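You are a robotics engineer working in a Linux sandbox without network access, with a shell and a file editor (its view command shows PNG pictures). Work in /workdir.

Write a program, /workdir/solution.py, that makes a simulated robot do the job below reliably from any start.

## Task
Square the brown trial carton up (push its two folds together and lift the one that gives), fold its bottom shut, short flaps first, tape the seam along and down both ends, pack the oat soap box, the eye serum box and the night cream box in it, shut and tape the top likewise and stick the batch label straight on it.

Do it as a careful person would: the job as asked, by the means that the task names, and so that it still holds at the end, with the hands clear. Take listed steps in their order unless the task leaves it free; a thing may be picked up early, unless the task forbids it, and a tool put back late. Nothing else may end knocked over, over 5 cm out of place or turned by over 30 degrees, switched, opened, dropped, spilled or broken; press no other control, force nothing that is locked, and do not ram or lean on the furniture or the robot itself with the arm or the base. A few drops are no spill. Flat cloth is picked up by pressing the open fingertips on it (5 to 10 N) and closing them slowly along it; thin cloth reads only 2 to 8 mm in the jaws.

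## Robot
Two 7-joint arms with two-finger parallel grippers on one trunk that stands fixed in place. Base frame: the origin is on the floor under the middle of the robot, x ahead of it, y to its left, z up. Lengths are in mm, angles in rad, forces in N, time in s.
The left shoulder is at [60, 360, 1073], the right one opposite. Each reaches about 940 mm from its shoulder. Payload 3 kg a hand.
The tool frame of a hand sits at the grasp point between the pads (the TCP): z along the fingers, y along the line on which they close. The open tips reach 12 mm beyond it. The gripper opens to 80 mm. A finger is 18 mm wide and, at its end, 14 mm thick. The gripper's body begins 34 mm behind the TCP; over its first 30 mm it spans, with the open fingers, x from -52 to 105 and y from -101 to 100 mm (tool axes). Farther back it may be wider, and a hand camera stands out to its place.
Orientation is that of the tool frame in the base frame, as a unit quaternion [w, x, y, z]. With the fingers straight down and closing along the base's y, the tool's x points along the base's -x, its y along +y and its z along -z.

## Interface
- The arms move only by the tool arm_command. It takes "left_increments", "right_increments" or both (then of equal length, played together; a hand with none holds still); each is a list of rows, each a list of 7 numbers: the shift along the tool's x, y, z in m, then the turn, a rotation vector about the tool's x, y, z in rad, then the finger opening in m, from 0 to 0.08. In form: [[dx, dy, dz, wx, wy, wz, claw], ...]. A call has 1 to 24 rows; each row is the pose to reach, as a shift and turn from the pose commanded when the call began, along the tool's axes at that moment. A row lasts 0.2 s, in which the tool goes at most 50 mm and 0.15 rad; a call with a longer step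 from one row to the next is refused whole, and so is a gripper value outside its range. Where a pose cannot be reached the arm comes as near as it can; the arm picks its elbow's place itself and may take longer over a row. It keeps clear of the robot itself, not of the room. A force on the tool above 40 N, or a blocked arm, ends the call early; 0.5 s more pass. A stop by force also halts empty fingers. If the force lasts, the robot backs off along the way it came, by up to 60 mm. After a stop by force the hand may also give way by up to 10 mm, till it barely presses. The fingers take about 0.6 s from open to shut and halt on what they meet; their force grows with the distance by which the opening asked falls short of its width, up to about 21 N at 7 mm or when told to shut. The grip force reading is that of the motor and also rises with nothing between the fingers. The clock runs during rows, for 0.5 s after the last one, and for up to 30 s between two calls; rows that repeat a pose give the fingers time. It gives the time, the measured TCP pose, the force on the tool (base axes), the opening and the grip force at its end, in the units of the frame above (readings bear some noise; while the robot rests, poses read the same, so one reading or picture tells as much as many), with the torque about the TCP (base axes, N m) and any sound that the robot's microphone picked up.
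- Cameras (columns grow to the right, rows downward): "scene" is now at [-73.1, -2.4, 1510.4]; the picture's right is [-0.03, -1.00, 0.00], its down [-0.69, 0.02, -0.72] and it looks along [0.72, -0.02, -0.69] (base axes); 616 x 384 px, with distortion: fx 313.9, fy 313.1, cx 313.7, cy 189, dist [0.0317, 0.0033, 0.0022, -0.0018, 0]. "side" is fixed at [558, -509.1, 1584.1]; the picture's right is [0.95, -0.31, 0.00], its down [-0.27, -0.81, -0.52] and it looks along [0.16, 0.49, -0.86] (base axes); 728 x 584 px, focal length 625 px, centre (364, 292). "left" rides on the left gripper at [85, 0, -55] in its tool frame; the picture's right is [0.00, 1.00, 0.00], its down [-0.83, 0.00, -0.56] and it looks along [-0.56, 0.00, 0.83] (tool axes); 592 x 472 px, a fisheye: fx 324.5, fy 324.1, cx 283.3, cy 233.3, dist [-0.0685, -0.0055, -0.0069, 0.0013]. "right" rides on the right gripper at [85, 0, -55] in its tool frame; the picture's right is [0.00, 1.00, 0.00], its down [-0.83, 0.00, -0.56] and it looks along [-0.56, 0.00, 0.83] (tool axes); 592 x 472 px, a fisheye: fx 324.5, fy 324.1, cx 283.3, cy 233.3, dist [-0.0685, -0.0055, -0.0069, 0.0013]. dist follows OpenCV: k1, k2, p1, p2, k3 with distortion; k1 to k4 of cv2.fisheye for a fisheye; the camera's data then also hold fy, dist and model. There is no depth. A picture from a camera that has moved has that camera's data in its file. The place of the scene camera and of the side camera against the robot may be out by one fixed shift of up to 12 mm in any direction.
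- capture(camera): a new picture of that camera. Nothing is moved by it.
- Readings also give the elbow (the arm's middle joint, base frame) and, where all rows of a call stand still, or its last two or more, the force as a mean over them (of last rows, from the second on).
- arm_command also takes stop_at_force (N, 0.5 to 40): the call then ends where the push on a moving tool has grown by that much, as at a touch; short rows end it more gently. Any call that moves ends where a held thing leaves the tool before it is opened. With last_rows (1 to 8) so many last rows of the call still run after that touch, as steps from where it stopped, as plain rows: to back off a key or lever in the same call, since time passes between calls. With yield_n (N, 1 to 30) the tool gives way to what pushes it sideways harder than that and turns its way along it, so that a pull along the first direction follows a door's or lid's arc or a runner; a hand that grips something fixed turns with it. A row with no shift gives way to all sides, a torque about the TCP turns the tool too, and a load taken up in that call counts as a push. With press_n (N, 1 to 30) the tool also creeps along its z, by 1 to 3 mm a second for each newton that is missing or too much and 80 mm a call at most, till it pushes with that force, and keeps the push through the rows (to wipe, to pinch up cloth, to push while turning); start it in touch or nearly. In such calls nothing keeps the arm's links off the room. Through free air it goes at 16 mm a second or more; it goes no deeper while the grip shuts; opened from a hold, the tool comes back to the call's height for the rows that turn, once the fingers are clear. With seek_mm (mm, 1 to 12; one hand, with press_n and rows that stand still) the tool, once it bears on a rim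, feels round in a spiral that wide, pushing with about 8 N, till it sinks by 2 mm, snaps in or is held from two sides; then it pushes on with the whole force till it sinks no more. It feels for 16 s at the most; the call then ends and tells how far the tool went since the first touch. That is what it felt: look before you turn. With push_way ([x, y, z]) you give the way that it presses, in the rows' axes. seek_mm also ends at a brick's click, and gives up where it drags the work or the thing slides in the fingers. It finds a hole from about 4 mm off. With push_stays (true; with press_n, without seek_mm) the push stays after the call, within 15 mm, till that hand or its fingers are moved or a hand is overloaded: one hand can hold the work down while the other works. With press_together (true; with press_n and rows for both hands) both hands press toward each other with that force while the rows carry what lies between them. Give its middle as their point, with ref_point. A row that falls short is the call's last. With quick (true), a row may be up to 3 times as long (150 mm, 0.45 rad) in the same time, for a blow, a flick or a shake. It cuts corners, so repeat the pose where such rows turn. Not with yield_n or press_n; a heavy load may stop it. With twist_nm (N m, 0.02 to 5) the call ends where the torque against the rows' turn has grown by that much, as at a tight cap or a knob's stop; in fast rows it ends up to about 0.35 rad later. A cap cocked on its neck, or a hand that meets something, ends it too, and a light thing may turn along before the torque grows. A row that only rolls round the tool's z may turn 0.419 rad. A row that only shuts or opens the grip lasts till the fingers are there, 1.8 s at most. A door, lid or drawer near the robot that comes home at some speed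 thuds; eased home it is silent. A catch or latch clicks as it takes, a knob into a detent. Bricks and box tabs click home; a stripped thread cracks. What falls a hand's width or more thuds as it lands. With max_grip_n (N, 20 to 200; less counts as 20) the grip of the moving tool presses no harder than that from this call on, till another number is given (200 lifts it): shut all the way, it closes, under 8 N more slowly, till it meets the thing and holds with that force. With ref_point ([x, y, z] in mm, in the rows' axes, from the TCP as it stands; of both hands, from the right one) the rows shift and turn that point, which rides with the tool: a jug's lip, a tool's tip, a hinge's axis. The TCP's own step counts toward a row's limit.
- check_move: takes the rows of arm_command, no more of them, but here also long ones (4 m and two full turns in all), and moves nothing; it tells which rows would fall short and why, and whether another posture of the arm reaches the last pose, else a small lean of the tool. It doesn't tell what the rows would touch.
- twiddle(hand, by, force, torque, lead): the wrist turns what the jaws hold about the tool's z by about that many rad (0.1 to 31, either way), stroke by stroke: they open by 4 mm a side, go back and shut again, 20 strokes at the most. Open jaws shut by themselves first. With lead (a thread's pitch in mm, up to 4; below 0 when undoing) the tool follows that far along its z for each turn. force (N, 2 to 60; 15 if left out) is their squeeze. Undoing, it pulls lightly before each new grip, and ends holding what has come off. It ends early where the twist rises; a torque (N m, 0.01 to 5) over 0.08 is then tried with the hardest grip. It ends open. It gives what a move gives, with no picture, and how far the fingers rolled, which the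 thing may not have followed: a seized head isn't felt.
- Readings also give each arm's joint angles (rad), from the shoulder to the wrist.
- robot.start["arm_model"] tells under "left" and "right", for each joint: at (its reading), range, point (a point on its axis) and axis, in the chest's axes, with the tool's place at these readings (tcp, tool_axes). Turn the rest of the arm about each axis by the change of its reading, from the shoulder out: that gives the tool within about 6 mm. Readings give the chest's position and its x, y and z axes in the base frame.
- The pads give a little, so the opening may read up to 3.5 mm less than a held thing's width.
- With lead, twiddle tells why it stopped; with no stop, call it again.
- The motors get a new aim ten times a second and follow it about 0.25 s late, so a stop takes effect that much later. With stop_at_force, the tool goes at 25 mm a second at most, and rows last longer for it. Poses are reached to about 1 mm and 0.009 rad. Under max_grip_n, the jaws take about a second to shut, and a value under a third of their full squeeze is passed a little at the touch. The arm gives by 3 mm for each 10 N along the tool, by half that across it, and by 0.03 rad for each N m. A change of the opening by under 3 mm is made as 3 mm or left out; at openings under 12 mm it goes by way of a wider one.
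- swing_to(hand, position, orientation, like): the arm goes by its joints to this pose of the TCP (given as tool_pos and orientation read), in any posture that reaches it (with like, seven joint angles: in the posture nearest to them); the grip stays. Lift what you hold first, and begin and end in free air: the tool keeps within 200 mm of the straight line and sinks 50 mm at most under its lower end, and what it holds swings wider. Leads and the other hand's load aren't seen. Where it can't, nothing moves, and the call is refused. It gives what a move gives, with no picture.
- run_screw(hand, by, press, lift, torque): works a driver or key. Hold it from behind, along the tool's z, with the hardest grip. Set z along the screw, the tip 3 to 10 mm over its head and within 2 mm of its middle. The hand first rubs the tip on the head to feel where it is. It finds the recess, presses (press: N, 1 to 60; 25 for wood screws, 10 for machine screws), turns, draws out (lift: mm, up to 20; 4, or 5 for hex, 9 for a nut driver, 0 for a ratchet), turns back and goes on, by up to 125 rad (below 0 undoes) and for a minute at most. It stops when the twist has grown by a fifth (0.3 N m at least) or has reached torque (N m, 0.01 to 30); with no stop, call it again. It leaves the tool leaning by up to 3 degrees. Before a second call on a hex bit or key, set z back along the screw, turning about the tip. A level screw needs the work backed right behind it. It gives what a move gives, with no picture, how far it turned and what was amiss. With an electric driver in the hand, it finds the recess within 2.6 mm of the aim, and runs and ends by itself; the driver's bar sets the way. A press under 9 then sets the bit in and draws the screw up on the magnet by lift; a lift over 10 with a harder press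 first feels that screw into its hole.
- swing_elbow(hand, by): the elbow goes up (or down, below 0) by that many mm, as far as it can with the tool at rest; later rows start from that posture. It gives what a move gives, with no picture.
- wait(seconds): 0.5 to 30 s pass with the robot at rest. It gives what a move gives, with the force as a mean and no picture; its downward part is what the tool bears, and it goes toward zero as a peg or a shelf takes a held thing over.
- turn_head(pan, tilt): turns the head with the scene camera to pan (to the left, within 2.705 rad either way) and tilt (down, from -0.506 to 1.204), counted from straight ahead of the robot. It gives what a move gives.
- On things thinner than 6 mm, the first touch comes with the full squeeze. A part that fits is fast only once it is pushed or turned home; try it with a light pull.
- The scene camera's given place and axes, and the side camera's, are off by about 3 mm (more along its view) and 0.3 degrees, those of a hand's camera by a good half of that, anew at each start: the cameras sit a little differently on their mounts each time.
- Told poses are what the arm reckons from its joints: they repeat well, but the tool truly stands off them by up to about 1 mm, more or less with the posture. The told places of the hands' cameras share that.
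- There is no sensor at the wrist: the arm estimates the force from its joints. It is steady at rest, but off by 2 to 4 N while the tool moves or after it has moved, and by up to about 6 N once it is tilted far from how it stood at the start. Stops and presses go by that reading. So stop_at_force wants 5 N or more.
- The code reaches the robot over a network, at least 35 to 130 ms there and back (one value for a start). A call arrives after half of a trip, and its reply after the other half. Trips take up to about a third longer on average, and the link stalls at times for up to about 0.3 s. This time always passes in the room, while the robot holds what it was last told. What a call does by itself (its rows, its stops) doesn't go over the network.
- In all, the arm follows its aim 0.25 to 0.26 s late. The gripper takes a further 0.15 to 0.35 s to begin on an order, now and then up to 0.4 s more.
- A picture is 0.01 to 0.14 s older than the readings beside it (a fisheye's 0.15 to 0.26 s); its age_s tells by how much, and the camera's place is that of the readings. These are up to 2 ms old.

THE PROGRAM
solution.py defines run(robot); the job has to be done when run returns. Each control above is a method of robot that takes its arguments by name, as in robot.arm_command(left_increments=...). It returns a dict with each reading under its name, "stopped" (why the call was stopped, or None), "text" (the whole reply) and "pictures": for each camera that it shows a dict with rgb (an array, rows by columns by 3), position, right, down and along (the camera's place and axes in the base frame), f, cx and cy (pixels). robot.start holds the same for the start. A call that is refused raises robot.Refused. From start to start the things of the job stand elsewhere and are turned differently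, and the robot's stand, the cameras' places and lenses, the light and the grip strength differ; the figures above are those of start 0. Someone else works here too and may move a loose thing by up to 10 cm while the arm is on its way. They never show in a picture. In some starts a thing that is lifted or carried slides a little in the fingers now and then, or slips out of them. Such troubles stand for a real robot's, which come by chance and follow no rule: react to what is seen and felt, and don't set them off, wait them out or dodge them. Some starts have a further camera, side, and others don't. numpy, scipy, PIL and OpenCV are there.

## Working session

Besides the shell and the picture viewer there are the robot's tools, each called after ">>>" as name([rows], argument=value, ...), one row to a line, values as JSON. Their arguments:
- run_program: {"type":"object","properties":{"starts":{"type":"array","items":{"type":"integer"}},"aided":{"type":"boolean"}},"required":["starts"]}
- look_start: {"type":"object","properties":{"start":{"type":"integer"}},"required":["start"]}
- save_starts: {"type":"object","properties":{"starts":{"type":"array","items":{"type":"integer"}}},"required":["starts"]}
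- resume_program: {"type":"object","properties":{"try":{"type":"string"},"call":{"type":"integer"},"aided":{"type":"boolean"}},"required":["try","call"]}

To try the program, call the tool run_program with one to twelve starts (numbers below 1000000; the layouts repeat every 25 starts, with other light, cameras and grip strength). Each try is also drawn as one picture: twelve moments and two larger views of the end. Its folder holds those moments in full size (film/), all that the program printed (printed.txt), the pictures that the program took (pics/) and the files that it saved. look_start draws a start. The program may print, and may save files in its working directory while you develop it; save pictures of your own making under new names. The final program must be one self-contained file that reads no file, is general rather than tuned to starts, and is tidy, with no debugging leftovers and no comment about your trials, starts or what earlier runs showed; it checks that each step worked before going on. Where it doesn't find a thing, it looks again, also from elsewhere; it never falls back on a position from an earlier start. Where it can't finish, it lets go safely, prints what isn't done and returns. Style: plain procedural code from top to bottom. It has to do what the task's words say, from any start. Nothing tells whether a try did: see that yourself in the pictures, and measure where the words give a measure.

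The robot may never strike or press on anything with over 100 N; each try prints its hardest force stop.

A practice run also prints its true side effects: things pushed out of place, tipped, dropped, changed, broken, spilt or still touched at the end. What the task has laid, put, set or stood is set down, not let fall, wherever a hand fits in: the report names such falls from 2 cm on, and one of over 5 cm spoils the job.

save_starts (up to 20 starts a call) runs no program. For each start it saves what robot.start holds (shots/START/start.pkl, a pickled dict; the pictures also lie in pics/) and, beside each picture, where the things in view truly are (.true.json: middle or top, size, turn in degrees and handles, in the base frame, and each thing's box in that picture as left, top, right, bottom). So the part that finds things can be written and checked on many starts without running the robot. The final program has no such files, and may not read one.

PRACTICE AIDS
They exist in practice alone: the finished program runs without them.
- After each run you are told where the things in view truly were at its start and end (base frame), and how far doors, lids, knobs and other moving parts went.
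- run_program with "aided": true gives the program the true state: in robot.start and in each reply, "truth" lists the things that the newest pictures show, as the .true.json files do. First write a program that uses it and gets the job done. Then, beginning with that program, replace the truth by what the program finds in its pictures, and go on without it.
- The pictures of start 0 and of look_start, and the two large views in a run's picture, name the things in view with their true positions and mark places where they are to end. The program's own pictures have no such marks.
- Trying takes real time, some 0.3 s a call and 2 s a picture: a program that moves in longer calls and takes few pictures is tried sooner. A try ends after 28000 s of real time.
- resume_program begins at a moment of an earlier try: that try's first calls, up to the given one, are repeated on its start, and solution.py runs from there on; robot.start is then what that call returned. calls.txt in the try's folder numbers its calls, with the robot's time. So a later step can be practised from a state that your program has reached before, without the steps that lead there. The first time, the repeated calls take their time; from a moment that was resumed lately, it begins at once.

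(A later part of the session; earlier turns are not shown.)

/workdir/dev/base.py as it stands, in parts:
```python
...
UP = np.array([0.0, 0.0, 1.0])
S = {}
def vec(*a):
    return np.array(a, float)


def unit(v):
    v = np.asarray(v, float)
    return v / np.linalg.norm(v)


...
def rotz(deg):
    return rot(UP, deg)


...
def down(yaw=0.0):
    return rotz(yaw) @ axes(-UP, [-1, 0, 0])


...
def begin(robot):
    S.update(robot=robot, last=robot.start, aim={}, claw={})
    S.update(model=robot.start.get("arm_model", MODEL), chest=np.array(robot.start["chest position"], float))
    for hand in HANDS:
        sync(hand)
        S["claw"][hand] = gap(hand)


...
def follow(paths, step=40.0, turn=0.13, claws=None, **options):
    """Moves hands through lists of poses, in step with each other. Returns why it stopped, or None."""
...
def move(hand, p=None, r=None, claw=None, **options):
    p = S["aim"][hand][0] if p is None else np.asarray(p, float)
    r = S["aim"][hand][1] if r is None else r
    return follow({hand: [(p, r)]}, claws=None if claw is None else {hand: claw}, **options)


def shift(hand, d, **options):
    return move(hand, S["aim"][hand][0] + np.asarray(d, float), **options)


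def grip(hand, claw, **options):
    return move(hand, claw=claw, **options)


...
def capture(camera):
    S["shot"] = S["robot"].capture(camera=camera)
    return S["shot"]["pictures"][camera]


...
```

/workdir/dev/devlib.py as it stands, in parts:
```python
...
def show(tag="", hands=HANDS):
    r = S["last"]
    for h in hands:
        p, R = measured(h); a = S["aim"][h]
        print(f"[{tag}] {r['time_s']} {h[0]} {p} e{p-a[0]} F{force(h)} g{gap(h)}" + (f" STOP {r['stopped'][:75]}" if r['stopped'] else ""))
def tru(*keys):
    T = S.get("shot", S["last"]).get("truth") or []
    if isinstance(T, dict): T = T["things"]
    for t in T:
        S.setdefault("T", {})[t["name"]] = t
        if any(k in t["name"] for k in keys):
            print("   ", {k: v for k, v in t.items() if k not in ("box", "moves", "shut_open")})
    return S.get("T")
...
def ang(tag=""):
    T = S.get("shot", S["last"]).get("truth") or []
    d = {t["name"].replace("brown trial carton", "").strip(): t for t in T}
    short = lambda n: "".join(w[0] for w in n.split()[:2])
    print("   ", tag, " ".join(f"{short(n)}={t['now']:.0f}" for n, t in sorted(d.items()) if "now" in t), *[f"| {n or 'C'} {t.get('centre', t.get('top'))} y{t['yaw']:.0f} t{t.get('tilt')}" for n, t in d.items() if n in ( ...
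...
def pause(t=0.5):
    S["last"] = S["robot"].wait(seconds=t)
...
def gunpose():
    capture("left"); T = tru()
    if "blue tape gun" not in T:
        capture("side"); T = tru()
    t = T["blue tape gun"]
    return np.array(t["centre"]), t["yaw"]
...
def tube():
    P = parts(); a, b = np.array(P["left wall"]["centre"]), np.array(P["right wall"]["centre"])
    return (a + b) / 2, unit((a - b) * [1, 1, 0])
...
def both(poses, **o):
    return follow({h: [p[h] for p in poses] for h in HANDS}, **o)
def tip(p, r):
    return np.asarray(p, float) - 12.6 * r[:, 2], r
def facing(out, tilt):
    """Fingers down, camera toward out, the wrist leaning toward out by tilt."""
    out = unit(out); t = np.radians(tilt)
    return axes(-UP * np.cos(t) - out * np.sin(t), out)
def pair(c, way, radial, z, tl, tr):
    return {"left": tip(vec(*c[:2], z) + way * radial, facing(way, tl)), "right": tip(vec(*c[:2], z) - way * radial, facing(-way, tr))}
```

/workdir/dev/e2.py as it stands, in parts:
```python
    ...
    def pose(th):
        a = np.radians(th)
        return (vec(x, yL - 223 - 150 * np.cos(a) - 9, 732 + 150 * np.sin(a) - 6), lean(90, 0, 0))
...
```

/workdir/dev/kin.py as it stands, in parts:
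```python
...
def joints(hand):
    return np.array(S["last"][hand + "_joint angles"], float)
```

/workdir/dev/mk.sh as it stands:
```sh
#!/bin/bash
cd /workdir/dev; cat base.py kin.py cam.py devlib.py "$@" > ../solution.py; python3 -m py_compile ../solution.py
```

>>> resume_program(try="026_start2", call=139, aided=true)

```text
start 2: the program ran to its end; ended at 313 s after 19 calls; force stops 0; side effects: none; picture: runs/027_start2/film.png
truly, at the start (base frame, mm): brown trial carton middle [735.0, 105.0, 732.0], turned -90.0 degrees; oat soap box middle [617.0, -418.0, 745.0], turned -3.0 degrees; brown trial carton inside top [690.0, 105.0, 808.0], turned -90.0 degrees; eye serum box middle [833.0, -316.0, 747.0], turned 118.0 degrees; night cream box middle [730.0, -294.0, 750.0], turned 59.0 degrees; batch label middle [675.0, 315.0, 805.0], turned -90.0 degrees; brown trial carton left bottom flap middle [650.0, 140.0, 738.0], turned to 0.0 degrees (shut 90.0, open 0.0); brown trial carton front bottom flap middle [646.0, 105.0, 732.0], turned to 0.0 degrees (shut 90.0, open 0.0); label feeder middle [701.0, 315.0, 767.0], turned -90.0 degrees; brown trial carton left wall middle [735.0, 140.0, 738.0], turned to 2.0 degrees (shut 90.0, open 0.0); brown trial carton back bottom flap middle [646.0, -45.0, 741.0], turned to 0.0 degrees (shut 90.0, open 0.0); brown trial carton right bottom flap middle [650.0, -80.0, 734.0], turned to -0.0 degrees (shut 90.0, open 0.0); brown trial carton back wall middle [735.0, -45.0, 741.0], turned to 178.0 degrees (shut 90.0, open 0.0); brown trial carton left top flap middle [820.0, 140.0, 738.0], turned to 0.0 degrees (shut 90.0, open 0.0); brown trial carton front top flap middle [824.0, 105.0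, 732.0], turned to 0.0 degrees (shut 90.0, open 0.0)
truly, at the end (base frame, mm): brown trial carton middle [661.0, 49.0, 856.0], turned -135.0 degrees; oat soap box middle [617.0, -418.0, 745.0], turned -3.0 degrees; brown trial carton inside top [715.0, -5.0, 901.0], turned -135.0 degrees; eye serum box middle [790.0, -450.0, 747.0], turned -90.0 degrees; night cream box middle [700.0, -500.0, 750.0], turned 90.0 degrees; batch label middle [667.0, 340.0, 805.0], turned -102.0 degrees; brown trial carton back bottom flap middle [784.0, -79.0, 937.0], turned to -38.8 degrees (shut 90.0, open 0.0); brown trial carton front bottom flap middle [643.0, 68.0, 935.0], turned to -43.2 degrees (shut 90.0, open 0.0); brown trial carton left bottom flap middle [794.0, 72.0, 941.0], turned to 0.0 degrees (shut 90.0, open 0.0); brown trial carton back wall middle [767.0, -62.0, 856.0], turned to 91.2 degrees (shut 90.0, open 0.0); brown trial carton right bottom flap middle [635.0, -85.0, 941.0], turned to 0.0 degrees (shut 90.0, open 0.0); brown trial carton left wall middle [794.0, 72.0, 856.0], turned to 88.8 degrees (shut 90.0, open 0.0); brown trial carton right wall middle [635.0, -85.0, 856.0], turned to 88.8 degrees (shut 90.0, open 0.0); brown trial carton back top flap middle [767.0, -61.0, 768.0], turned to 1.6 degrees (shut 90.0, open 0.0); brown trial carton front top flap middle [662.0, 49.0, 768.0], turned to 0.4 degrees (shut 90.0, open 0.0); brown trial carton left top flap middle [794.0, 72.0, 772.0], turned to 0.0 degrees (shut 90.0, open 0.0)
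truly, parts that move: brown trial carton left bottom flap turns from 90 (shut) to 0 (open) degrees: 0 at the start, 0 to 0 on the way, 0 at the end; brown trial carton front bottom flap turns from 90 (shut) to 0 (open) degrees: 0 at the start, -79.8 to 0 on the way, -43.2 at the end; brown trial carton left wall turns from 90 (shut) to 0 (open) degrees: 2 at the start, 2 to 92.6 on the way, 88.8 at the end; brown trial carton back bottom flap turns from 90 (shut) to 0 (open) degrees: 0 at the start, -72.5 to 0 on the way, -38.8 at the end; brown trial carton right bottom flap turns from 90 (shut) to 0 (open) degrees: -0 at the start, -0 to -0 on the way, 0 at the end; brown trial carton back wall turns from 90 (shut) to 0 (open) degrees: 178 at the start, 87.4 to 178 on the way, 91.2 at the end; brown trial carton left top flap turns from 90 (shut) to 0 (open) degrees: 0 at the start, 0 to 0 on the way, 0 at the end; brown trial carton front top flap turns from 90 (shut) to 0 (open) degrees: 0 at the start, 0 to 0.9 on the way, 0.4 at the end
[grip] 296.0 l [622.5   0.5 975.3] e[-0.5 -0.5  0.3] F[0.4 0.2 0.2] g3.4
(array([710.,   0., 856.]), array([0.7, 0.7, 0. ]))
     bb=0 bw=91 fb=-0 ft=0 lb=0 lt=0 lw=89 rb=0 rt=-0 rw=89 | C [656.0, 55.0, 856.0] y-135 t90 | inside [710.0, 1.0, 901.0] y-135 tNone
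[in] 305.2 l [ 663.2   45.3 1019.3] e[-0.6 -0.9  0.4] F[-1.5 -0.8  0.3] g0.0
[in] 305.2 r [ 752.1  -41.7 1021.8] e[ 0.9 -0.5  1.8] F[-0.7 -0.4  0.9] g0.0
[-0.7  0.8  1.3  1.9 -1.   0.7  0.2] [ 0.2  0.8  0.4  1.1 -0.4  1.3 -1.7]
[spread] 308.8 l [620.9  88.4 932.8] e[-0.4 -0.3  2.3] F[-1.2  1.   6. ] g0.0
[spread] 308.8 r [794.9 -83.6 936. ] e[1.2 0.1 4.5] F[1.7 1.9 5.2] g0.0
     bb=-72 bt=2 bw=91 fb=-80 ft=1 lb=0 lt=0 lw=89 rb=0 rw=89 | C [657.0, 53.0, 856.0] y-135 t90 | inside [711.0, -1.0, 901.0] y-135 tNone
    rel bb=-39 bt=2 bw=91 fb=-43 ft=0 lb=0 lt=0 lw=89 rb=0 rw=89 | C [661.0, 49.0, 856.0] y-135 t90 | inside [715.0, -5.0, 901.0] y-135 tNone
```

```bash
cd /workdir/dev; tail -1 ../runs/027_start2/calls.txt; cat > e5.py <<'EOF'
def run(robot):
    begin(robot)
    S["claw"].update(left=0, right=0)
    c, s = tube(); C = c * [1, 1, 0]; m = np.cross(UP, s); H = 907.5; h = 903.5
    mid = unit(s + m)
    both([pair(C, mid, 130, H + 110, 0, 10), pair(C, s, 132, H + 100, -12, 25)]); show("in"); print(joints("left"), joints("right"))
    both([pair(C, s, 130, h + 50, -12, 25)], step=15)
    arc = lambda r, b, z0, r0: (r0 + 9 - r * np.sin(np.radians(b)), z0 + 2 + r * np.cos(np.radians(b)))
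    both([pair(C, s, *arc(50, b, h, 112), -12, 25) for b in np.linspace(0, 90, 9)], step=10); show("90"); capture("side"); ang()
    both([pair(C, s, 62, h - 15, -12, 25), pair(C, s, 66, h - 35, -12, 25)], step=10); show("135"); capture("side"); ang(); pause(4)
    both([pair(C, s, 70, H + 110, -12, 25)]); capture("side"); ang("rel")
    both([pair(C, mid, 150, H + 110, 0, 10), pair(C, m, 150, H + 100, 25, -12)]); capture("side"); capture("scene"); ang()
    both([pair(C, m, 155, H + 25, 25, -12)], step=15); show("out")
    both([pair(C, m, 62, H + 35, 25, -12)], step=10); show("in"); capture("side"); ang()
    both([pair(C, m, 56, H + 12, 25, -12)], step=10); show("down"); capture("side"); ang(); pause(3)
    both([pair(C, m, 100, H + 130, 25, -12)]); capture("side"); ang("rel"); capture("scene")
EOF
./mk.sh e5.py
```

```text
158 312.9 s capture
```

>>> resume_program(try="027_start2", call=158, aided=true)

```text
start 2: the program ran to its end; ended at 343 s after 23 calls; force stops 2, the hardest at 53 N; side effects: none; picture: runs/028_start2/film.png
truly, at the start (base frame, mm): brown trial carton middle [735.0, 105.0, 732.0], turned -90.0 degrees; oat soap box middle [617.0, -418.0, 745.0], turned -3.0 degrees; brown trial carton inside top [690.0, 105.0, 808.0], turned -90.0 degrees; eye serum box middle [833.0, -316.0, 747.0], turned 118.0 degrees; night cream box middle [730.0, -294.0, 750.0], turned 59.0 degrees; batch label middle [675.0, 315.0, 805.0], turned -90.0 degrees; brown trial carton left bottom flap middle [650.0, 140.0, 738.0], turned to 0.0 degrees (shut 90.0, open 0.0); brown trial carton front bottom flap middle [646.0, 105.0, 732.0], turned to 0.0 degrees (shut 90.0, open 0.0); label feeder middle [701.0, 315.0, 767.0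], turned -90.0 degrees; brown trial carton left wall middle [735.0, 140.0, 738.0], turned to 2.0 degrees (shut 90.0, open 0.0); brown trial carton back bottom flap middle [646.0, -45.0, 741.0], turned to 0.0 degrees (shut 90.0, open 0.0); brown trial carton right bottom flap middle [650.0, -80.0, 734.0], turned to -0.0 degrees (shut 90.0, open 0.0); brown trial carton back wall middle [735.0, -45.0, 741.0], turned to 178.0 degrees (shut 90.0, open 0.0); brown trial carton left top flap middle [820.0, 140.0, 738.0], turned to 0.0 degrees (shut 90.0, open 0.0); brown trial carton front top flap middle [824.0, 105.0, 732.0], turned to 0.0 degrees (shut 90.0, open 0.0)
truly, at the end (base frame, mm): brown trial carton middle [664.0, 42.0, 856.0], turned -137.0 degrees; oat soap box middle [617.0, -418.0, 745.0], turned -3.0 degrees; brown trial carton inside top [717.0, -15.0, 901.0], turned -137.0 degrees; eye serum box middle [790.0, -450.0, 747.0], turned -90.0 degrees; night cream box middle [700.0, -500.0, 750.0], turned 90.0 degrees; batch label middle [667.0, 340.0, 805.0], turned -102.0 degrees; brown trial carton back bottom flap middle [770.0, -71.0, 945.0], turned to -2.1 degrees (shut 90.0, open 0.0); brown trial carton front bottom flap middle [662.0, 44.0, 945.0], turned to -5.4 degrees (shut 90.0, open 0.0); brown trial carton left bottom flap middle [772.0, 36.0, 913.0], turned to 75.5 degrees (shut 90.0, open 0.0); brown trial carton right bottom flap middle [661.0, -66.0, 915.0], turned to 71.6 degrees (shut 90.0, open 0.0); brown trial carton back wall middle [769.0, -70.0, 856.0], turned to 89.8 degrees (shut 90.0, open 0.0); brown trial carton left wall middle [799.0, 62.0, 856.0], turned to 90.2 degrees (shut 90.0, open 0.0); brown trial carton right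 wall middle [635.0, -91.0, 856.0], turned to 90.2 degrees (shut 90.0, open 0.0); brown trial carton back top flap middle [769.0, -70.0, 768.0], turned to 1.0 degrees (shut 90.0, open 0.0); brown trial carton front top flap middle [665.0, 41.0, 768.0], turned to 0.9 degrees (shut 90.0, open 0.0); brown trial carton left top flap middle [799.0, 62.0, 772.0], turned to 0.0 degrees (shut 90.0, open 0.0)
truly, parts that move: brown trial carton left bottom flap turns from 90 (shut) to 0 (open) degrees: 0 at the start, 0 to 129.9 on the way, 75.5 at the end; brown trial carton front bottom flap turns from 90 (shut) to 0 (open) degrees: 0 at the start, -79.8 to 7.7 on the way, -5.4 at the end; brown trial carton left wall turns from 90 (shut) to 0 (open) degrees: 2 at the start, 2 to 90.2 on the way, 90.2 at the end; brown trial carton back bottom flap turns from 90 (shut) to 0 (open) degrees: 0 at the start, -72.5 to 9.9 on the way, -2.1 at the end; brown trial carton right bottom flap turns from 90 (shut) to 0 (open) degrees: -0 at the start, -0 to 123.3 on the way, 71.6 at the end; brown trial carton back wall turns from 90 (shut) to 0 (open) degrees: 178 at the start, 89.8 to 178 on the way, 89.8 at the end; brown trial carton left top flap turns from 90 (shut) to 0 (open) degrees: 0 at the start, 0 to 0 on the way, 0 at the end; brown trial carton front top flap turns from 90 (shut) to 0 (open) degrees: 0 at the start, -0.8 to 1.8 on the way, 0.9 at the end
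[in] 316.5 l [ 806.1   85.7 1018.9] e[-0.5  1.3 -0.9] F[-1.  -0.2  0.2] g0.0
[in] 316.5 r [ 616.4 -103.2 1018.7] e[-0.4 -0.2 -0.2] F[-2.  -0.7  0. ] g0.0
[-0.   1.1  1.1  0.8 -1.1  1.6 -1.7] [ 0.   0.1  0.4  2.2  0.3  0.4 -0.6]
[90] 320.2 l [762.2  41.1 919.2] e[-1.  -0.4  1.4] F[-0.7  0.7  3.4] g0.0
[90] 320.2 r [661.2 -58.2 921.3] e[1.  1.9 4.4] F[2.  0.3 4.5] g0.0
     bb=-39 bw=92 fb=-43 ft=1 lb=89 lt=0 lw=88 rb=88 rt=-0 rw=88 | C [661.0, 46.0, 856.0] y-134 t90 | inside [716.0, -7.0, 901.0] y-134 tNone
[135] 321.9 l [759.3  36.6 886.6] e[-0.3 -1.4  5.8] F[ 0.2  0.5 10.9] g0.0
[135] 321.9 r [665.5 -53.7 891.4] e[ 1.8  2.9 11.5] F[ 0.3  2.5 17.5] g0.0
     bb=-55 bw=92 fb=-66 ft=-0 lb=130 lt=0 lw=88 rb=123 rt=-0 rw=88 | C [662.0, 44.0, 856.0] y-134 t90 | inside [716.0, -9.0, 901.0] y-134 tNone
    rel bb=-39 bw=92 fb=-43 ft=0 lb=76 lt=0 lw=88 rb=72 rt=-0 rw=88 | C [662.0, 46.0, 856.0] y-134 t90 | inside [717.0, -7.0, 901.0] y-134 tNone
     bb=-39 bt=1 bw=92 fb=-43 ft=0 lb=76 lw=88 rb=72 rt=-0 rw=88 | C [662.0, 46.0, 856.0] y-134 t90 | inside [717.0, -7.0, 901.0] y-134 tNone
[out] 333.6 l [601.6 107.3 943.2] e[-0.3 -0.3 -0.7] F[-0.7 -0.7  1. ] g0.0
[out] 333.6 r [ 820.9 -115.   944.8] e[-0.7 -0.1 -0. ] F[ 0.1 -2.5  0.8] g0.0
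[in] 336.4 l [660.7  53.6 952.5] e[0. 0. 0.] F[-4.4  3.   0.8] g0.0 STOP stopped in row 10 (left hand): the force on the tool passed its limit at 47
[in] 336.4 r [770.9 -72.  959. ] e[0. 0. 0.] F[ 2.2 -3.7 -0.4] g0.0 STOP stopped in row 10 (left hand): the force on the tool passed its limit at 47
     bb=10 bt=1 bw=90 fb=8 ft=-1 lb=76 lt=0 lw=90 rb=72 rw=90 | C [667.0, 39.0, 856.0] y-137 t87 | inside [717.0, -15.0, 905.0] y-137 tNone
[down] 337.9 l [662.2  53.1 939.5] e[0. 0. 0.] F[-4.1  3.3  0.7] g0.0 STOP stopped in row 5 (right hand): the force on the tool passed its limit at 53
[down] 337.9 r [772.4 -75.6 953.6] e[0. 0. 0.] F[ 3.4 -6.2  2.3] g0.0 STOP stopped in row 5 (right hand): the force on the tool passed its limit at 53
     bb=10 bt=1 bw=90 fb=8 ft=2 lb=76 lt=0 lw=90 rb=72 rw=90 | C [667.0, 40.0, 856.0] y-138 t89 | inside [718.0, -17.0, 902.0] y-138 tNone
    rel bb=-2 bt=1 bw=90 fb=-5 ft=1 lb=76 lt=0 lw=90 rb=72 rw=90 | C [664.0, 42.0, 856.0] y-137 t90 | inside [717.0, -15.0, 901.0] y-137 tNone
```

```bash
cd /workdir/dev
tail -24 ../runs/028_start2/calls.txt | tr '\n' ';'; cat > e5.py <<'EOF'
def run(robot):
    begin(robot)
    S["claw"].update(left=0, right=80)
    c, s = tube(); C = c * [1, 1, 0]; m = np.cross(UP, s); H = 907.5; h = 903.5
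    at = lambda a, b, z: C + s * a + m * b + UP * z
    mid = unit(s + m)
    both([pair(C, mid, 150, H + 110, 0, 10), pair(C, m, 150, H + 100, 35, 0)])
    follow({"right": [tip(at(0, -50, H + 90), facing(-m, 0)), tip(at(0, -50, H + 35), facing(-m, 0))]})
    move("right", *tip(at(0, -50, h - 6), facing(-m, 0)), step=8); show("shorts", ["right"]); capture("side"); ang()
    L = lambda b, z: tip(at(0, b, H + z), facing(m, 35))
    move("left", *L(160, 25), step=15)
    follow({"left": [L(90, 45), L(55, 42), L(40, 25), L(36, 8)]}, step=8); show("first"); capture("side"); ang()
    Rr = lambda b, z, t=0: tip(at(0, -b, H + z), facing(-m, t))
    follow({"right": [Rr(50, 100)]}); grip("right", 0)
    follow({"right": [Rr(150, 100, -12), Rr(155, 25, -12)]}, step=25)
    follow({"right": [Rr(90, 45, 0), Rr(55, 42, 8), Rr(45, 25, 10), Rr(45, 6, 10)]}, step=8); show("second"); capture("side"); ang(); pause(2)
    follow({"left": [L(60, 80), L(200, 150)], "right": [Rr(45, 80, 10), Rr(60, 100, 0)]}); capture("side"); ang("rel")
    hold = lambda z: tip(at(-80, 0, H + z), facing(-s, 0))
    follow({"right": [hold(90), hold(55)]}, claws={"right": 30})
    follow({"right": [hold(-3)]}, step=8); show("hold", ["right"]); capture("side"); ang()
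    g, yaw = gunpose(); print(g, yaw)
    u, v = rotz(yaw) @ vec(1, 0, 0), rotz(yaw) @ vec(0, 1, 0)
    p = g - 47 * u - 18 * v
    move("left", [p[0], p[1], 950], down(yaw), claw=50); move("left", [p[0], p[1], 775], step=15); grip("left", 0)
    shift("left", v * 40, step=6); grip("left", 40); move("left", [*(p + v * 40)[:2], 742.6], step=5); grip("left", 0); show("gun", ["left"])
    shift("left", [0, 0, 200], step=20); gunpose(); tru("gun"); show()
EOF
./mk.sh e5.py
```

```text
158 312.9 s capture;159 313.0 s capture;160 313.1 s capture;161 316.5 s arm_command;162 317.9 s arm_command;163 320.2 s arm_command;164 320.3 s capture;165 321.9 s arm_command;166 322.0 s capture;167 326.6 s wait;168 327.9 s arm_command;169 328.0 s capture;170 331.5 s arm_command;171 331.6 s capture;172 331.7 s capture;173 333.6 s arm_command;174 336.4 s arm_command;175 336.5 s capture;176 337.9 s arm_command;177 337.9 s capture;178 341.5 s wait;179 342.7 s arm_command;180 342.8 s capture;181 342.9 s capture;
```

>>> resume_program(try="028_start2", call=169, aided=true)

```text
start 2: the program crashed; ended at 363 s after 22 calls; force stops 0; side effects: tc carton right bottom is still touched; tc carton front bottom is still touched; picture: runs/029_start2/film.png
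truly, at the start (base frame, mm): brown trial carton middle [735.0, 105.0, 732.0], turned -90.0 degrees; oat soap box middle [617.0, -418.0, 745.0], turned -3.0 degrees; brown trial carton inside top [690.0, 105.0, 808.0], turned -90.0 degrees; eye serum box middle [833.0, -316.0, 747.0], turned 118.0 degrees; night cream box middle [730.0, -294.0, 750.0], turned 59.0 degrees; batch label middle [675.0, 315.0, 805.0], turned -90.0 degrees; brown trial carton left bottom flap middle [650.0, 140.0, 738.0], turned to 0.0 degrees (shut 90.0, open 0.0); brown trial carton front bottom flap middle [646.0, 105.0, 732.0], turned to 0.0 degrees (shut 90.0, open 0.0); label feeder middle [701.0, 315.0, 767.0], turned -90.0 degrees; brown trial carton left wall middle [735.0, 140.0, 738.0], turned to 2.0 degrees (shut 90.0, open 0.0); brown trial carton back bottom flap middle [646.0, -45.0, 741.0], turned to 0.0 degrees (shut 90.0, open 0.0); brown trial carton right bottom flap middle [650.0, -80.0, 734.0], turned to -0.0 degrees (shut 90.0, open 0.0); brown trial carton back wall middle [735.0, -45.0, 741.0], turned to 178.0 degrees (shut 90.0, open 0.0); brown trial carton left top flap middle [820.0, 140.0, 738.0], turned to 0.0 degrees (shut 90.0, open 0.0); brown trial carton front top flap middle [824.0, 105.0, 732.0], turned to 0.0 degrees (shut 90.0, open 0.0)
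truly, at the end (base frame, mm): brown trial carton middle [699.0, 16.0, 856.0], turned -133.0 degrees; oat soap box middle [617.0, -418.0, 745.0], turned -3.0 degrees; brown trial carton inside top [755.0, -37.0, 901.0], turned -133.0 degrees; eye serum box middle [790.0, -450.0, 747.0], turned -90.0 degrees; night cream box middle [700.0, -500.0, 750.0], turned 90.0 degrees; batch label middle [667.0, 340.0, 805.0], turned -102.0 degrees; brown trial carton right bottom flap middle [703.0, -96.0, 909.0], turned to 81.4 degrees (shut 90.0, open 0.0); brown trial carton right wall middle [675.0, -122.0, 856.0], turned to 86.2 degrees (shut 90.0, open 0.0); brown trial carton front bottom flap middle [678.0, 36.0, 932.0], turned to -49.0 degrees (shut 90.0, open 0.0); brown trial carton back wall middle [804.0, -96.0, 856.0], turned to 93.8 degrees (shut 90.0, open 0.0); brown trial carton right top flap middle [675.0, -122.0, 772.0], turned to -0.0 degrees (shut 90.0, open 0.0); brown trial carton left bottom flap middle [801.0, 16.0, 913.0], turned to 75.4 degrees (shut 90.0, open 0.0); brown trial carton back bottom flap middle [822.0, -112.0, 937.0], turned to -38.4 degrees (shut 90.0, open 0.0); brown trial carton front top flap middle [699.0, 17.0, 768.0], turned to -1.2 degrees (shut 90.0, open 0.0); brown trial carton left wall middle [829.0, 41.0, 856.0], turned to 86.2 degrees (shut 90.0, open 0.0); brown trial carton back top flap middle [804.0, -96.0, 768.0], turned to 1.3 degrees (shut 90.0, open 0.0)
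truly, parts that move: brown trial carton left bottom flap turns from 90 (shut) to 0 (open) degrees: 0 at the start, 0 to 129.9 on the way, 75.4 at the end; brown trial carton front bottom flap turns from 90 (shut) to 0 (open) degrees: 0 at the start, -66.9 to 0 on the way, -49 at the end; brown trial carton left wall turns from 90 (shut) to 0 (open) degrees: 2 at the start, 2 to 88.8 on the way, 86.2 at the end; brown trial carton back bottom flap turns from 90 (shut) to 0 (open) degrees: 0 at the start, -55.1 to 0 on the way, -38.4 at the end; brown trial carton right bottom flap turns from 90 (shut) to 0 (open) degrees: -0 at the start, -0 to 123.3 on the way, 81.4 at the end; brown trial carton back wall turns from 90 (shut) to 0 (open) degrees: 178 at the start, 91.2 to 178 on the way, 93.8 at the end; brown trial carton left top flap turns from 90 (shut) to 0 (open) degrees: 0 at the start, 0 to 0 on the way, 0 at the end; brown trial carton front top flap turns from 90 (shut) to 0 (open) degrees: 0 at the start, -1.2 to 1 on the way, -1.2 at the end
SHORT ['right hand out of reach, approached as far as the arm can: row 15 (row 15: the arm is stretched; short by 11.0 mm and 0.07 rad)']
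[shorts] 335.5 r [751.3 -43.7 911.7] e[-0.5  0.2  1.6] F[-1.9  0.1  3.1] g79.8
     bb=-39 bt=1 bw=92 fb=-43 lb=96 lt=0 lw=88 rb=95 rt=-0 rw=88 | C [662.0, 46.0, 856.0] y-134 t90 | inside [717.0, -7.0, 901.0] y-134 tNone
[first] 342.1 l [684.9  21.8 924.7] e[-0.1  0.6 -1.1] F[-2.8  0.3  0. ] g0.0
[first] 342.1 r [751.2 -43.7 911.2] e[-0.6  0.2  1.1] F[ 1.4 -3.3  2.4] g79.8
     bb=-33 bt=2 bw=93 fb=-26 ft=0 lb=99 lt=0 lw=87 rb=99 rw=87 | C [700.0, 12.0, 862.0] y-135 t92 | inside [755.0, -43.0, 904.0] y-135 tNone
[second] 352.6 l [685.1  21.8 924.8] e[ 0.1  0.6 -1. ] F[-1.2 -1.5  0.9] g0.0
[second] 352.6 r [749.8 -41.1 927.7] e[0.  0.8 1.8] F[ 1.3 -2.2 -0.4] g0.0
     bb=-39 bt=1 bw=94 fb=-33 ft=0 lb=76 lw=86 rb=72 rt=-0 rw=86 | C [706.0, 9.0, 864.0] y-135 t93 | inside [762.0, -47.0, 905.0] y-135 tNone
    rel bb=-38 bt=1 bw=94 fb=-34 ft=1 lb=75 lw=86 rb=71 rt=-0 rw=86 | C [692.0, 21.0, 856.0] y-135 t90 | inside [747.0, -32.0, 901.0] y-135 tNone
[hold] 362.8 r [660.3 -65.  923.2] e[0.1 1.3 6.1] F[-2.  -0.2  8.8] g30.2
     bb=-38 bt=1 bw=94 fb=-49 ft=-1 lb=75 lw=86 rb=81 rt=-0 rw=86 | C [699.0, 16.0, 856.0] y-133 t90 | inside [755.0, -37.0, 901.0] y-133 tNone
Traceback (most recent call last):
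  File "solution.py", line 352, in run
    g, yaw = gunpose(); print(g, yaw)
             ~~~~~~~^^
  File "solution.py", line 294, in gunpose
    t = T["blue tape gun"]
        ~^^^^^^^^^^^^^^^^^
KeyError: 'blue tape gun'
```

```bash
cd /workdir/dev
cat > e5.py <<'EOF'
def run(robot):
    begin(robot)
    S["claw"].update(left=0, right=0)
    c, s = tube(); C = c * [1, 1, 0]; m = np.cross(UP, s); H = 907.5; h = 903.5
    for r in (80, 86, 92, 97):
        both([pair(C, s, 62, h + 40, -8, 8)]); both([pair(C, s, 62, h - 15, -8, 8), pair(C, s, 68, h - 32, -8, 8), pair(C, s, r, h - 32, -8, 8)], step=8); pause(2); show(r); capture("side"); ang()
        both([pair(C, s, 64, h - 25, -8, 8), pair(C, s, 64, h + 40, -8, 8)], step=15); capture("side"); ang("rel")
EOF
./mk.sh e5.py
```

```text
(no output)
```

>>> resume_program(try="028_start2", call=169, aided=true)

```text
start 2: the program ran to its end; ended at 364 s after 26 calls; force stops 0; side effects: none; picture: runs/030_start2/film.png
truly, at the start (base frame, mm): brown trial carton middle [735.0, 105.0, 732.0], turned -90.0 degrees; oat soap box middle [617.0, -418.0, 745.0], turned -3.0 degrees; brown trial carton inside top [690.0, 105.0, 808.0], turned -90.0 degrees; eye serum box middle [833.0, -316.0, 747.0], turned 118.0 degrees; night cream box middle [730.0, -294.0, 750.0], turned 59.0 degrees; batch label middle [675.0, 315.0, 805.0], turned -90.0 degrees; brown trial carton left bottom flap middle [650.0, 140.0, 738.0], turned to 0.0 degrees (shut 90.0, open 0.0); brown trial carton front bottom flap middle [646.0, 105.0, 732.0], turned to 0.0 degrees (shut 90.0, open 0.0); label feeder middle [701.0, 315.0, 767.0], turned -90.0 degrees; brown trial carton left wall middle [735.0, 140.0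, 738.0], turned to 2.0 degrees (shut 90.0, open 0.0); brown trial carton back bottom flap middle [646.0, -45.0, 741.0], turned to 0.0 degrees (shut 90.0, open 0.0); brown trial carton right bottom flap middle [650.0, -80.0, 734.0], turned to -0.0 degrees (shut 90.0, open 0.0); brown trial carton back wall middle [735.0, -45.0, 741.0], turned to 178.0 degrees (shut 90.0, open 0.0); brown trial carton left top flap middle [820.0, 140.0, 738.0], turned to 0.0 degrees (shut 90.0, open 0.0); brown trial carton front top flap middle [824.0, 105.0, 732.0], turned to 0.0 degrees (shut 90.0, open 0.0)
truly, at the end (base frame, mm): brown trial carton middle [667.0, 45.0, 856.0], turned -134.0 degrees; oat soap box middle [617.0, -418.0, 745.0], turned -3.0 degrees; brown trial carton inside top [722.0, -8.0, 901.0], turned -134.0 degrees; eye serum box middle [790.0, -450.0, 747.0], turned -90.0 degrees; night cream box middle [700.0, -500.0, 750.0], turned 90.0 degrees; batch label middle [667.0, 340.0, 805.0], turned -102.0 degrees; brown trial carton left bottom flap middle [773.0, 44.0, 902.0], turned to 92.1 degrees (shut 90.0, open 0.0); brown trial carton right bottom flap middle [670.0, -62.0, 895.0], turned to 102.4 degrees (shut 90.0, open 0.0); brown trial carton right wall middle [644.0, -89.0, 856.0], turned to 89.5 degrees (shut 90.0, open 0.0); brown trial carton left wall middle [800.0, 72.0, 856.0], turned to 89.5 degrees (shut 90.0, open 0.0); brown trial carton front bottom flap middle [648.0, 64.0, 935.0], turned to -43.2 degrees (shut 90.0, open 0.0); brown trial carton back bottom flap middle [794.0, -79.0, 937.0], turned to -38.8 degrees (shut 90.0, open 0.0); brown trial carton back wall middle [776.0, -62.0, 856.0], turned to 90.5 degrees (shut 90.0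, open 0.0); brown trial carton right top flap middle [644.0, -89.0, 772.0], turned to -0.0 degrees (shut 90.0, open 0.0); brown trial carton left top flap middle [800.0, 72.0, 772.0], turned to 0.0 degrees (shut 90.0, open 0.0); brown trial carton front top flap middle [667.0, 45.0, 768.0], turned to 0.5 degrees (shut 90.0, open 0.0)
truly, parts that move: brown trial carton left bottom flap turns from 90 (shut) to 0 (open) degrees: 0 at the start, 0 to 157.1 on the way, 92.1 at the end; brown trial carton front bottom flap turns from 90 (shut) to 0 (open) degrees: 0 at the start, -61.7 to 0 on the way, -43.2 at the end; brown trial carton left wall turns from 90 (shut) to 0 (open) degrees: 2 at the start, 2 to 91.9 on the way, 89.5 at the end; brown trial carton back bottom flap turns from 90 (shut) to 0 (open) degrees: 0 at the start, -54.4 to 0 on the way, -38.8 at the end; brown trial carton right bottom flap turns from 90 (shut) to 0 (open) degrees: -0 at the start, -0 to 169.3 on the way, 102.4 at the end; brown trial carton back wall turns from 90 (shut) to 0 (open) degrees: 178 at the start, 88.1 to 178 on the way, 90.5 at the end; brown trial carton left top flap turns from 90 (shut) to 0 (open) degrees: 0 at the start, 0 to 0 on the way, 0 at the end; brown trial carton front top flap turns from 90 (shut) to 0 (open) degrees: 0 at the start, 0 to 0.6 on the way, 0.5 at the end
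[80] 335.1 l [768.5  42.8 887.9] e[-2.1 -4.2  3.9] F[-6.4 -3.7  7.1] g0.0
[80] 335.1 r [660.2 -65.8 888.3] e[1.3 1.7 4.3] F[3.4 2.5 5.8] g0.0
     bb=-54 bt=2 bw=90 fb=-55 lb=133 lt=0 lw=90 rb=145 rt=-0 rw=90 | C [664.0, 47.0, 856.0] y-134 t90 | inside [719.0, -7.0, 901.0] y-134 tNone
    rel bb=-39 bw=91 fb=-43 ft=1 lb=79 lt=0 lw=89 rb=83 rt=-0 rw=89 | C [662.0, 46.0, 856.0] y-134 t90 | inside [718.0, -7.0, 901.0] y-134 tNone
[86] 343.8 l [772.   46.6 887.3] e[-2.8 -4.7  3.3] F[-8.7 -3.5  6.1] g0.0
[86] 343.8 r [656.5 -69.7 886.9] e[1.8 2.1 2.9] F[5.8 1.6 4.4] g0.0
     bb=-54 bt=1 bw=88 fb=-58 lb=135 lt=0 lw=92 rb=160 rt=-0 rw=92 | C [665.0, 46.0, 856.0] y-134 t90 | inside [720.0, -7.0, 901.0] y-134 tNone
    rel bb=-39 bw=90 fb=-43 ft=0 lb=81 lt=0 lw=90 rb=94 rt=-0 rw=90 | C [667.0, 48.0, 856.0] y-134 t90 | inside [723.0, -5.0, 901.0] y-134 tNone
[92] 352.4 l [776.3  50.9 887.6] e[-2.7 -4.7  3.6] F[-5.7 -6.4  5.6] g0.0
[92] 352.4 r [652.7 -71.6 887.3] e[2.1 4.5 3.3] F[7.8 7.8 3.8] g0.0
     bb=-49 bw=90 fb=-60 ft=0 lb=140 lt=0 lw=90 rb=169 rt=-0 rw=90 | C [670.0, 48.0, 856.0] y-135 t90 | inside [724.0, -6.0, 901.0] y-135 tNone
    rel bb=-39 bw=90 fb=-43 ft=0 lb=83 lt=0 lw=90 rb=100 rt=-0 rw=90 | C [671.0, 50.0, 856.0] y-134 t90 | inside [726.0, -4.0, 901.0] y-134 tNone
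[97] 361.3 l [780.1  55.6 887.7] e[-2.4 -3.6  3.7] F[-5.9 -3.6  7.6] g0.0
[97] 361.3 r [648.9 -75.6 886.9] e[1.8 4.1 2.9] F[6.2 7.  2.7] g0.0
     bb=-46 bw=90 fb=-62 ft=0 lb=157 lt=0 lw=90 rb=169 rt=-0 rw=90 | C [667.0, 43.0, 856.0] y-135 t90 | inside [722.0, -11.0, 901.0] y-135 tNone
    rel bb=-39 bw=90 fb=-43 ft=0 lb=92 lt=0 lw=90 rb=102 rt=-0 rw=90 | C [667.0, 45.0, 856.0] y-134 t90 | inside [722.0, -8.0, 901.0] y-134 tNone
```

```bash
cd /workdir/dev
tail -1 ../runs/030_start2/calls.txt; cat > e5.py <<'EOF'
def run(robot):
    begin(robot)
    S["claw"].update(left=0, right=0)
    c, s = tube(); C = c * [1, 1, 0]; m = np.cross(UP, s); H = 907.5; h = 903.5
    at = lambda a, b, z: C + s * a + m * b + UP * z
    mid = unit(s + m)
    both([pair(C, s, 70, H + 100, -8, 8), pair(C, mid, 130, H + 100, 0, 0), pair(C, m, 150, H + 90, 10, -12)])
    both([pair(C, m, 152, H + 32, 10, -12)], step=15); show("out")
    both([pair(C, m, 100, H + 45, 15, 0), pair(C, m, 58, H + 42, 25, 5)], step=10); show("in"); capture("side"); ang()
    both([pair(C, m, 48, H + 25, 30, 8), pair(C, m, 46, H + 6, 30, 8)], step=8); show("down"); capture("side"); ang(); pause(3)
    both([pair(C, m, 50, H + 70, 30, 8), pair(C, m, 100, H + 130, 25, -5)]); capture("side"); ang("rel")
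    move("left", [650, 420, 1080], down(0))
    c, s = tube(); C = c * [1, 1, 0]; m = np.cross(UP, s)
    hold = lambda z: tip(at(-80, 0, H + z), facing(-s, 0))
    follow({"right": [hold(130), hold(60)]}, claws={"right": 40})
    follow({"right": [hold(-2)]}, step=8); show("hold", ["right"]); capture("side"); ang()
    g, yaw = gunpose(); print(g, yaw)
    u, v = rotz(yaw) @ vec(1, 0, 0), rotz(yaw) @ vec(0, 1, 0)
    p = g - 47 * u - 18 * v
    move("left", [p[0], p[1], 950], down(yaw), claw=50); move("left", [p[0], p[1], 775], step=15); grip("left", 0)
    shift("left", v * 40, step=6); grip("left", 40); move("left", [*(p + v * 40)[:2], 742.6], step=5); grip("left", 0); show("gun", ["left"])
    shift("left", [0, 0, 200], step=20); gunpose(); tru("gun"); show()
EOF
./mk.sh e5.py
```

```text
195 363.6 s capture
```

>>> resume_program(try="030_start2", call=195, aided=true)

```text
start 2: the program crashed; ended at 389 s after 19 calls; force stops 1, the hardest at 48 N; side effects: tc carton back bottom is still touched; tc carton front bottom is still touched; picture: runs/031_start2/film.png
truly, at the start (base frame, mm): brown trial carton middle [735.0, 105.0, 732.0], turned -90.0 degrees; oat soap box middle [617.0, -418.0, 745.0], turned -3.0 degrees; brown trial carton inside top [690.0, 105.0, 808.0], turned -90.0 degrees; eye serum box middle [833.0, -316.0, 747.0], turned 118.0 degrees; night cream box middle [730.0, -294.0, 750.0], turned 59.0 degrees; batch label middle [675.0, 315.0, 805.0], turned -90.0 degrees; brown trial carton left bottom flap middle [650.0, 140.0, 738.0], turned to 0.0 degrees (shut 90.0, open 0.0); brown trial carton front bottom flap middle [646.0, 105.0, 732.0], turned to 0.0 degrees (shut 90.0, open 0.0); label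 feeder middle [701.0, 315.0, 767.0], turned -90.0 degrees; brown trial carton left wall middle [735.0, 140.0, 738.0], turned to 2.0 degrees (shut 90.0, open 0.0); brown trial carton back bottom flap middle [646.0, -45.0, 741.0], turned to 0.0 degrees (shut 90.0, open 0.0); brown trial carton right bottom flap middle [650.0, -80.0, 734.0], turned to -0.0 degrees (shut 90.0, open 0.0); brown trial carton back wall middle [735.0, -45.0, 741.0], turned to 178.0 degrees (shut 90.0, open 0.0); brown trial carton left top flap middle [820.0, 140.0, 738.0], turned to 0.0 degrees (shut 90.0, open 0.0); brown trial carton front top flap middle [824.0, 105.0, 732.0], turned to 0.0 degrees (shut 90.0, open 0.0)
truly, at the end (base frame, mm): brown trial carton middle [695.0, 23.0, 856.0], turned -133.0 degrees; oat soap box middle [617.0, -418.0, 745.0], turned -3.0 degrees; brown trial carton inside top [751.0, -30.0, 901.0], turned -133.0 degrees; eye serum box middle [790.0, -450.0, 747.0], turned -90.0 degrees; night cream box middle [700.0, -500.0, 750.0], turned 90.0 degrees; batch label middle [667.0, 340.0, 805.0], turned -102.0 degrees; brown trial carton right bottom flap middle [699.0, -88.0, 895.0], turned to 102.1 degrees (shut 90.0, open 0.0); brown trial carton front bottom flap middle [700.0, 18.0, 945.0], turned to 10.3 degrees (shut 90.0, open 0.0); brown trial carton back bottom flap middle [777.0, -62.0, 919.0], turned to 71.3 degrees (shut 90.0, open 0.0); brown trial carton right wall middle [673.0, -114.0, 856.0], turned to 87.4 degrees (shut 90.0, open 0.0); brown trial carton back wall middle [803.0, -87.0, 856.0], turned to 92.6 degrees (shut 90.0, open 0.0); brown trial carton left bottom flap middle [798.0, 23.0, 902.0], turned to 91.9 degrees (shut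 90.0, open 0.0); brown trial carton right top flap middle [673.0, -114.0, 772.0], turned to -0.0 degrees (shut 90.0, open 0.0); brown trial carton front top flap middle [695.0, 22.0, 768.0], turned to 0.5 degrees (shut 90.0, open 0.0); brown trial carton left wall middle [825.0, 50.0, 856.0], turned to 87.4 degrees (shut 90.0, open 0.0); brown trial carton back top flap middle [802.0, -86.0, 768.0], turned to 2.1 degrees (shut 90.0, open 0.0)
truly, parts that move: brown trial carton left bottom flap turns from 90 (shut) to 0 (open) degrees: 0 at the start, 0 to 157.1 on the way, 91.9 at the end; brown trial carton front bottom flap turns from 90 (shut) to 0 (open) degrees: 0 at the start, -61.7 to 54.7 on the way, 10.3 at the end; brown trial carton left wall turns from 90 (shut) to 0 (open) degrees: 2 at the start, 2 to 91.9 on the way, 87.4 at the end; brown trial carton back bottom flap turns from 90 (shut) to 0 (open) degrees: 0 at the start, -54.4 to 80.9 on the way, 71.3 at the end; brown trial carton right bottom flap turns from 90 (shut) to 0 (open) degrees: -0 at the start, -0 to 169.3 on the way, 102.1 at the end; brown trial carton back wall turns from 90 (shut) to 0 (open) degrees: 178 at the start, 88.1 to 178 on the way, 92.6 at the end; brown trial carton left top flap turns from 90 (shut) to 0 (open) degrees: 0 at the start, 0 to 0 on the way, 0 at the end; brown trial carton front top flap turns from 90 (shut) to 0 (open) degrees: 0 at the start, -1.1 to 2.2 on the way, 0.5 at the end
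[out] 369.8 l [611.5  98.7 951.6] e[ 0.2 -0.1 -0.3] F[-0.8 -0.8  0.8] g0.0
[out] 369.8 r [ 829.5 -113.   952.3] e[ 0.2 -0.6  0.5] F[-0.6 -0.7 -0.3] g0.0
[in] 372.6 l [676.6  35.8 961.5] e[0.1 0.2 0.6] F[-3.4  0.8  0.4] g0.0
[in] 372.6 r [765.6 -50.2 963.6] e[ 1.2 -0.6  1.5] F[ 3.6 -4.5  4. ] g0.0
     bb=42 bt=0 bw=92 fb=19 ft=2 lb=92 lw=88 rb=102 rt=-0 rw=88 | C [678.0, 39.0, 856.0] y-134 t90 | inside [734.0, -14.0, 901.0] y-134 tNone
[down] 374.5 l [684.8  27.6 931.4] e[ 0.4 -0.3  7. ] F[ 0.8 -0.2 12.4] g0.0
[down] 374.5 r [755.  -40.3 929.2] e[-1.3  1.4  3.2] F[-1.   0.   4.3] g0.0
     bb=81 bt=4 bw=92 fb=53 ft=-1 lb=92 lw=88 rb=102 rt=-0 rw=88 | C [682.0, 36.0, 856.0] y-134 t90 | inside [737.0, -17.0, 901.0] y-134 tNone
    rel bb=45 bt=1 bw=93 fb=18 ft=-1 lb=92 lw=87 rb=102 rt=-0 rw=87 | C [683.0, 35.0, 856.0] y-134 t90 | inside [739.0, -18.0, 901.0] y-134 tNone
[hold] 388.3 r [683.6 -75.4 945.8] e[0. 0. 0.] F[-0.9 -1.1  3.4] g39.8 STOP stopped in row 8 (right hand): the force on the tool passed its limit at 48
     bb=72 bt=2 bw=93 fb=10 ft=0 lb=92 lw=87 rb=102 rt=-0 rw=87 | C [695.0, 23.0, 856.0] y-133 t90 | inside [751.0, -30.0, 901.0] y-133 tNone
Traceback (most recent call last):
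  File "solution.py", line 348, in run
    g, yaw = gunpose(); print(g, yaw)
             ~~~~~~~^^
  File "solution.py", line 294, in gunpose
    t = T["blue tape gun"]
        ~^^^^^^^^^^^^^^^^^
KeyError: 'blue tape gun'
```

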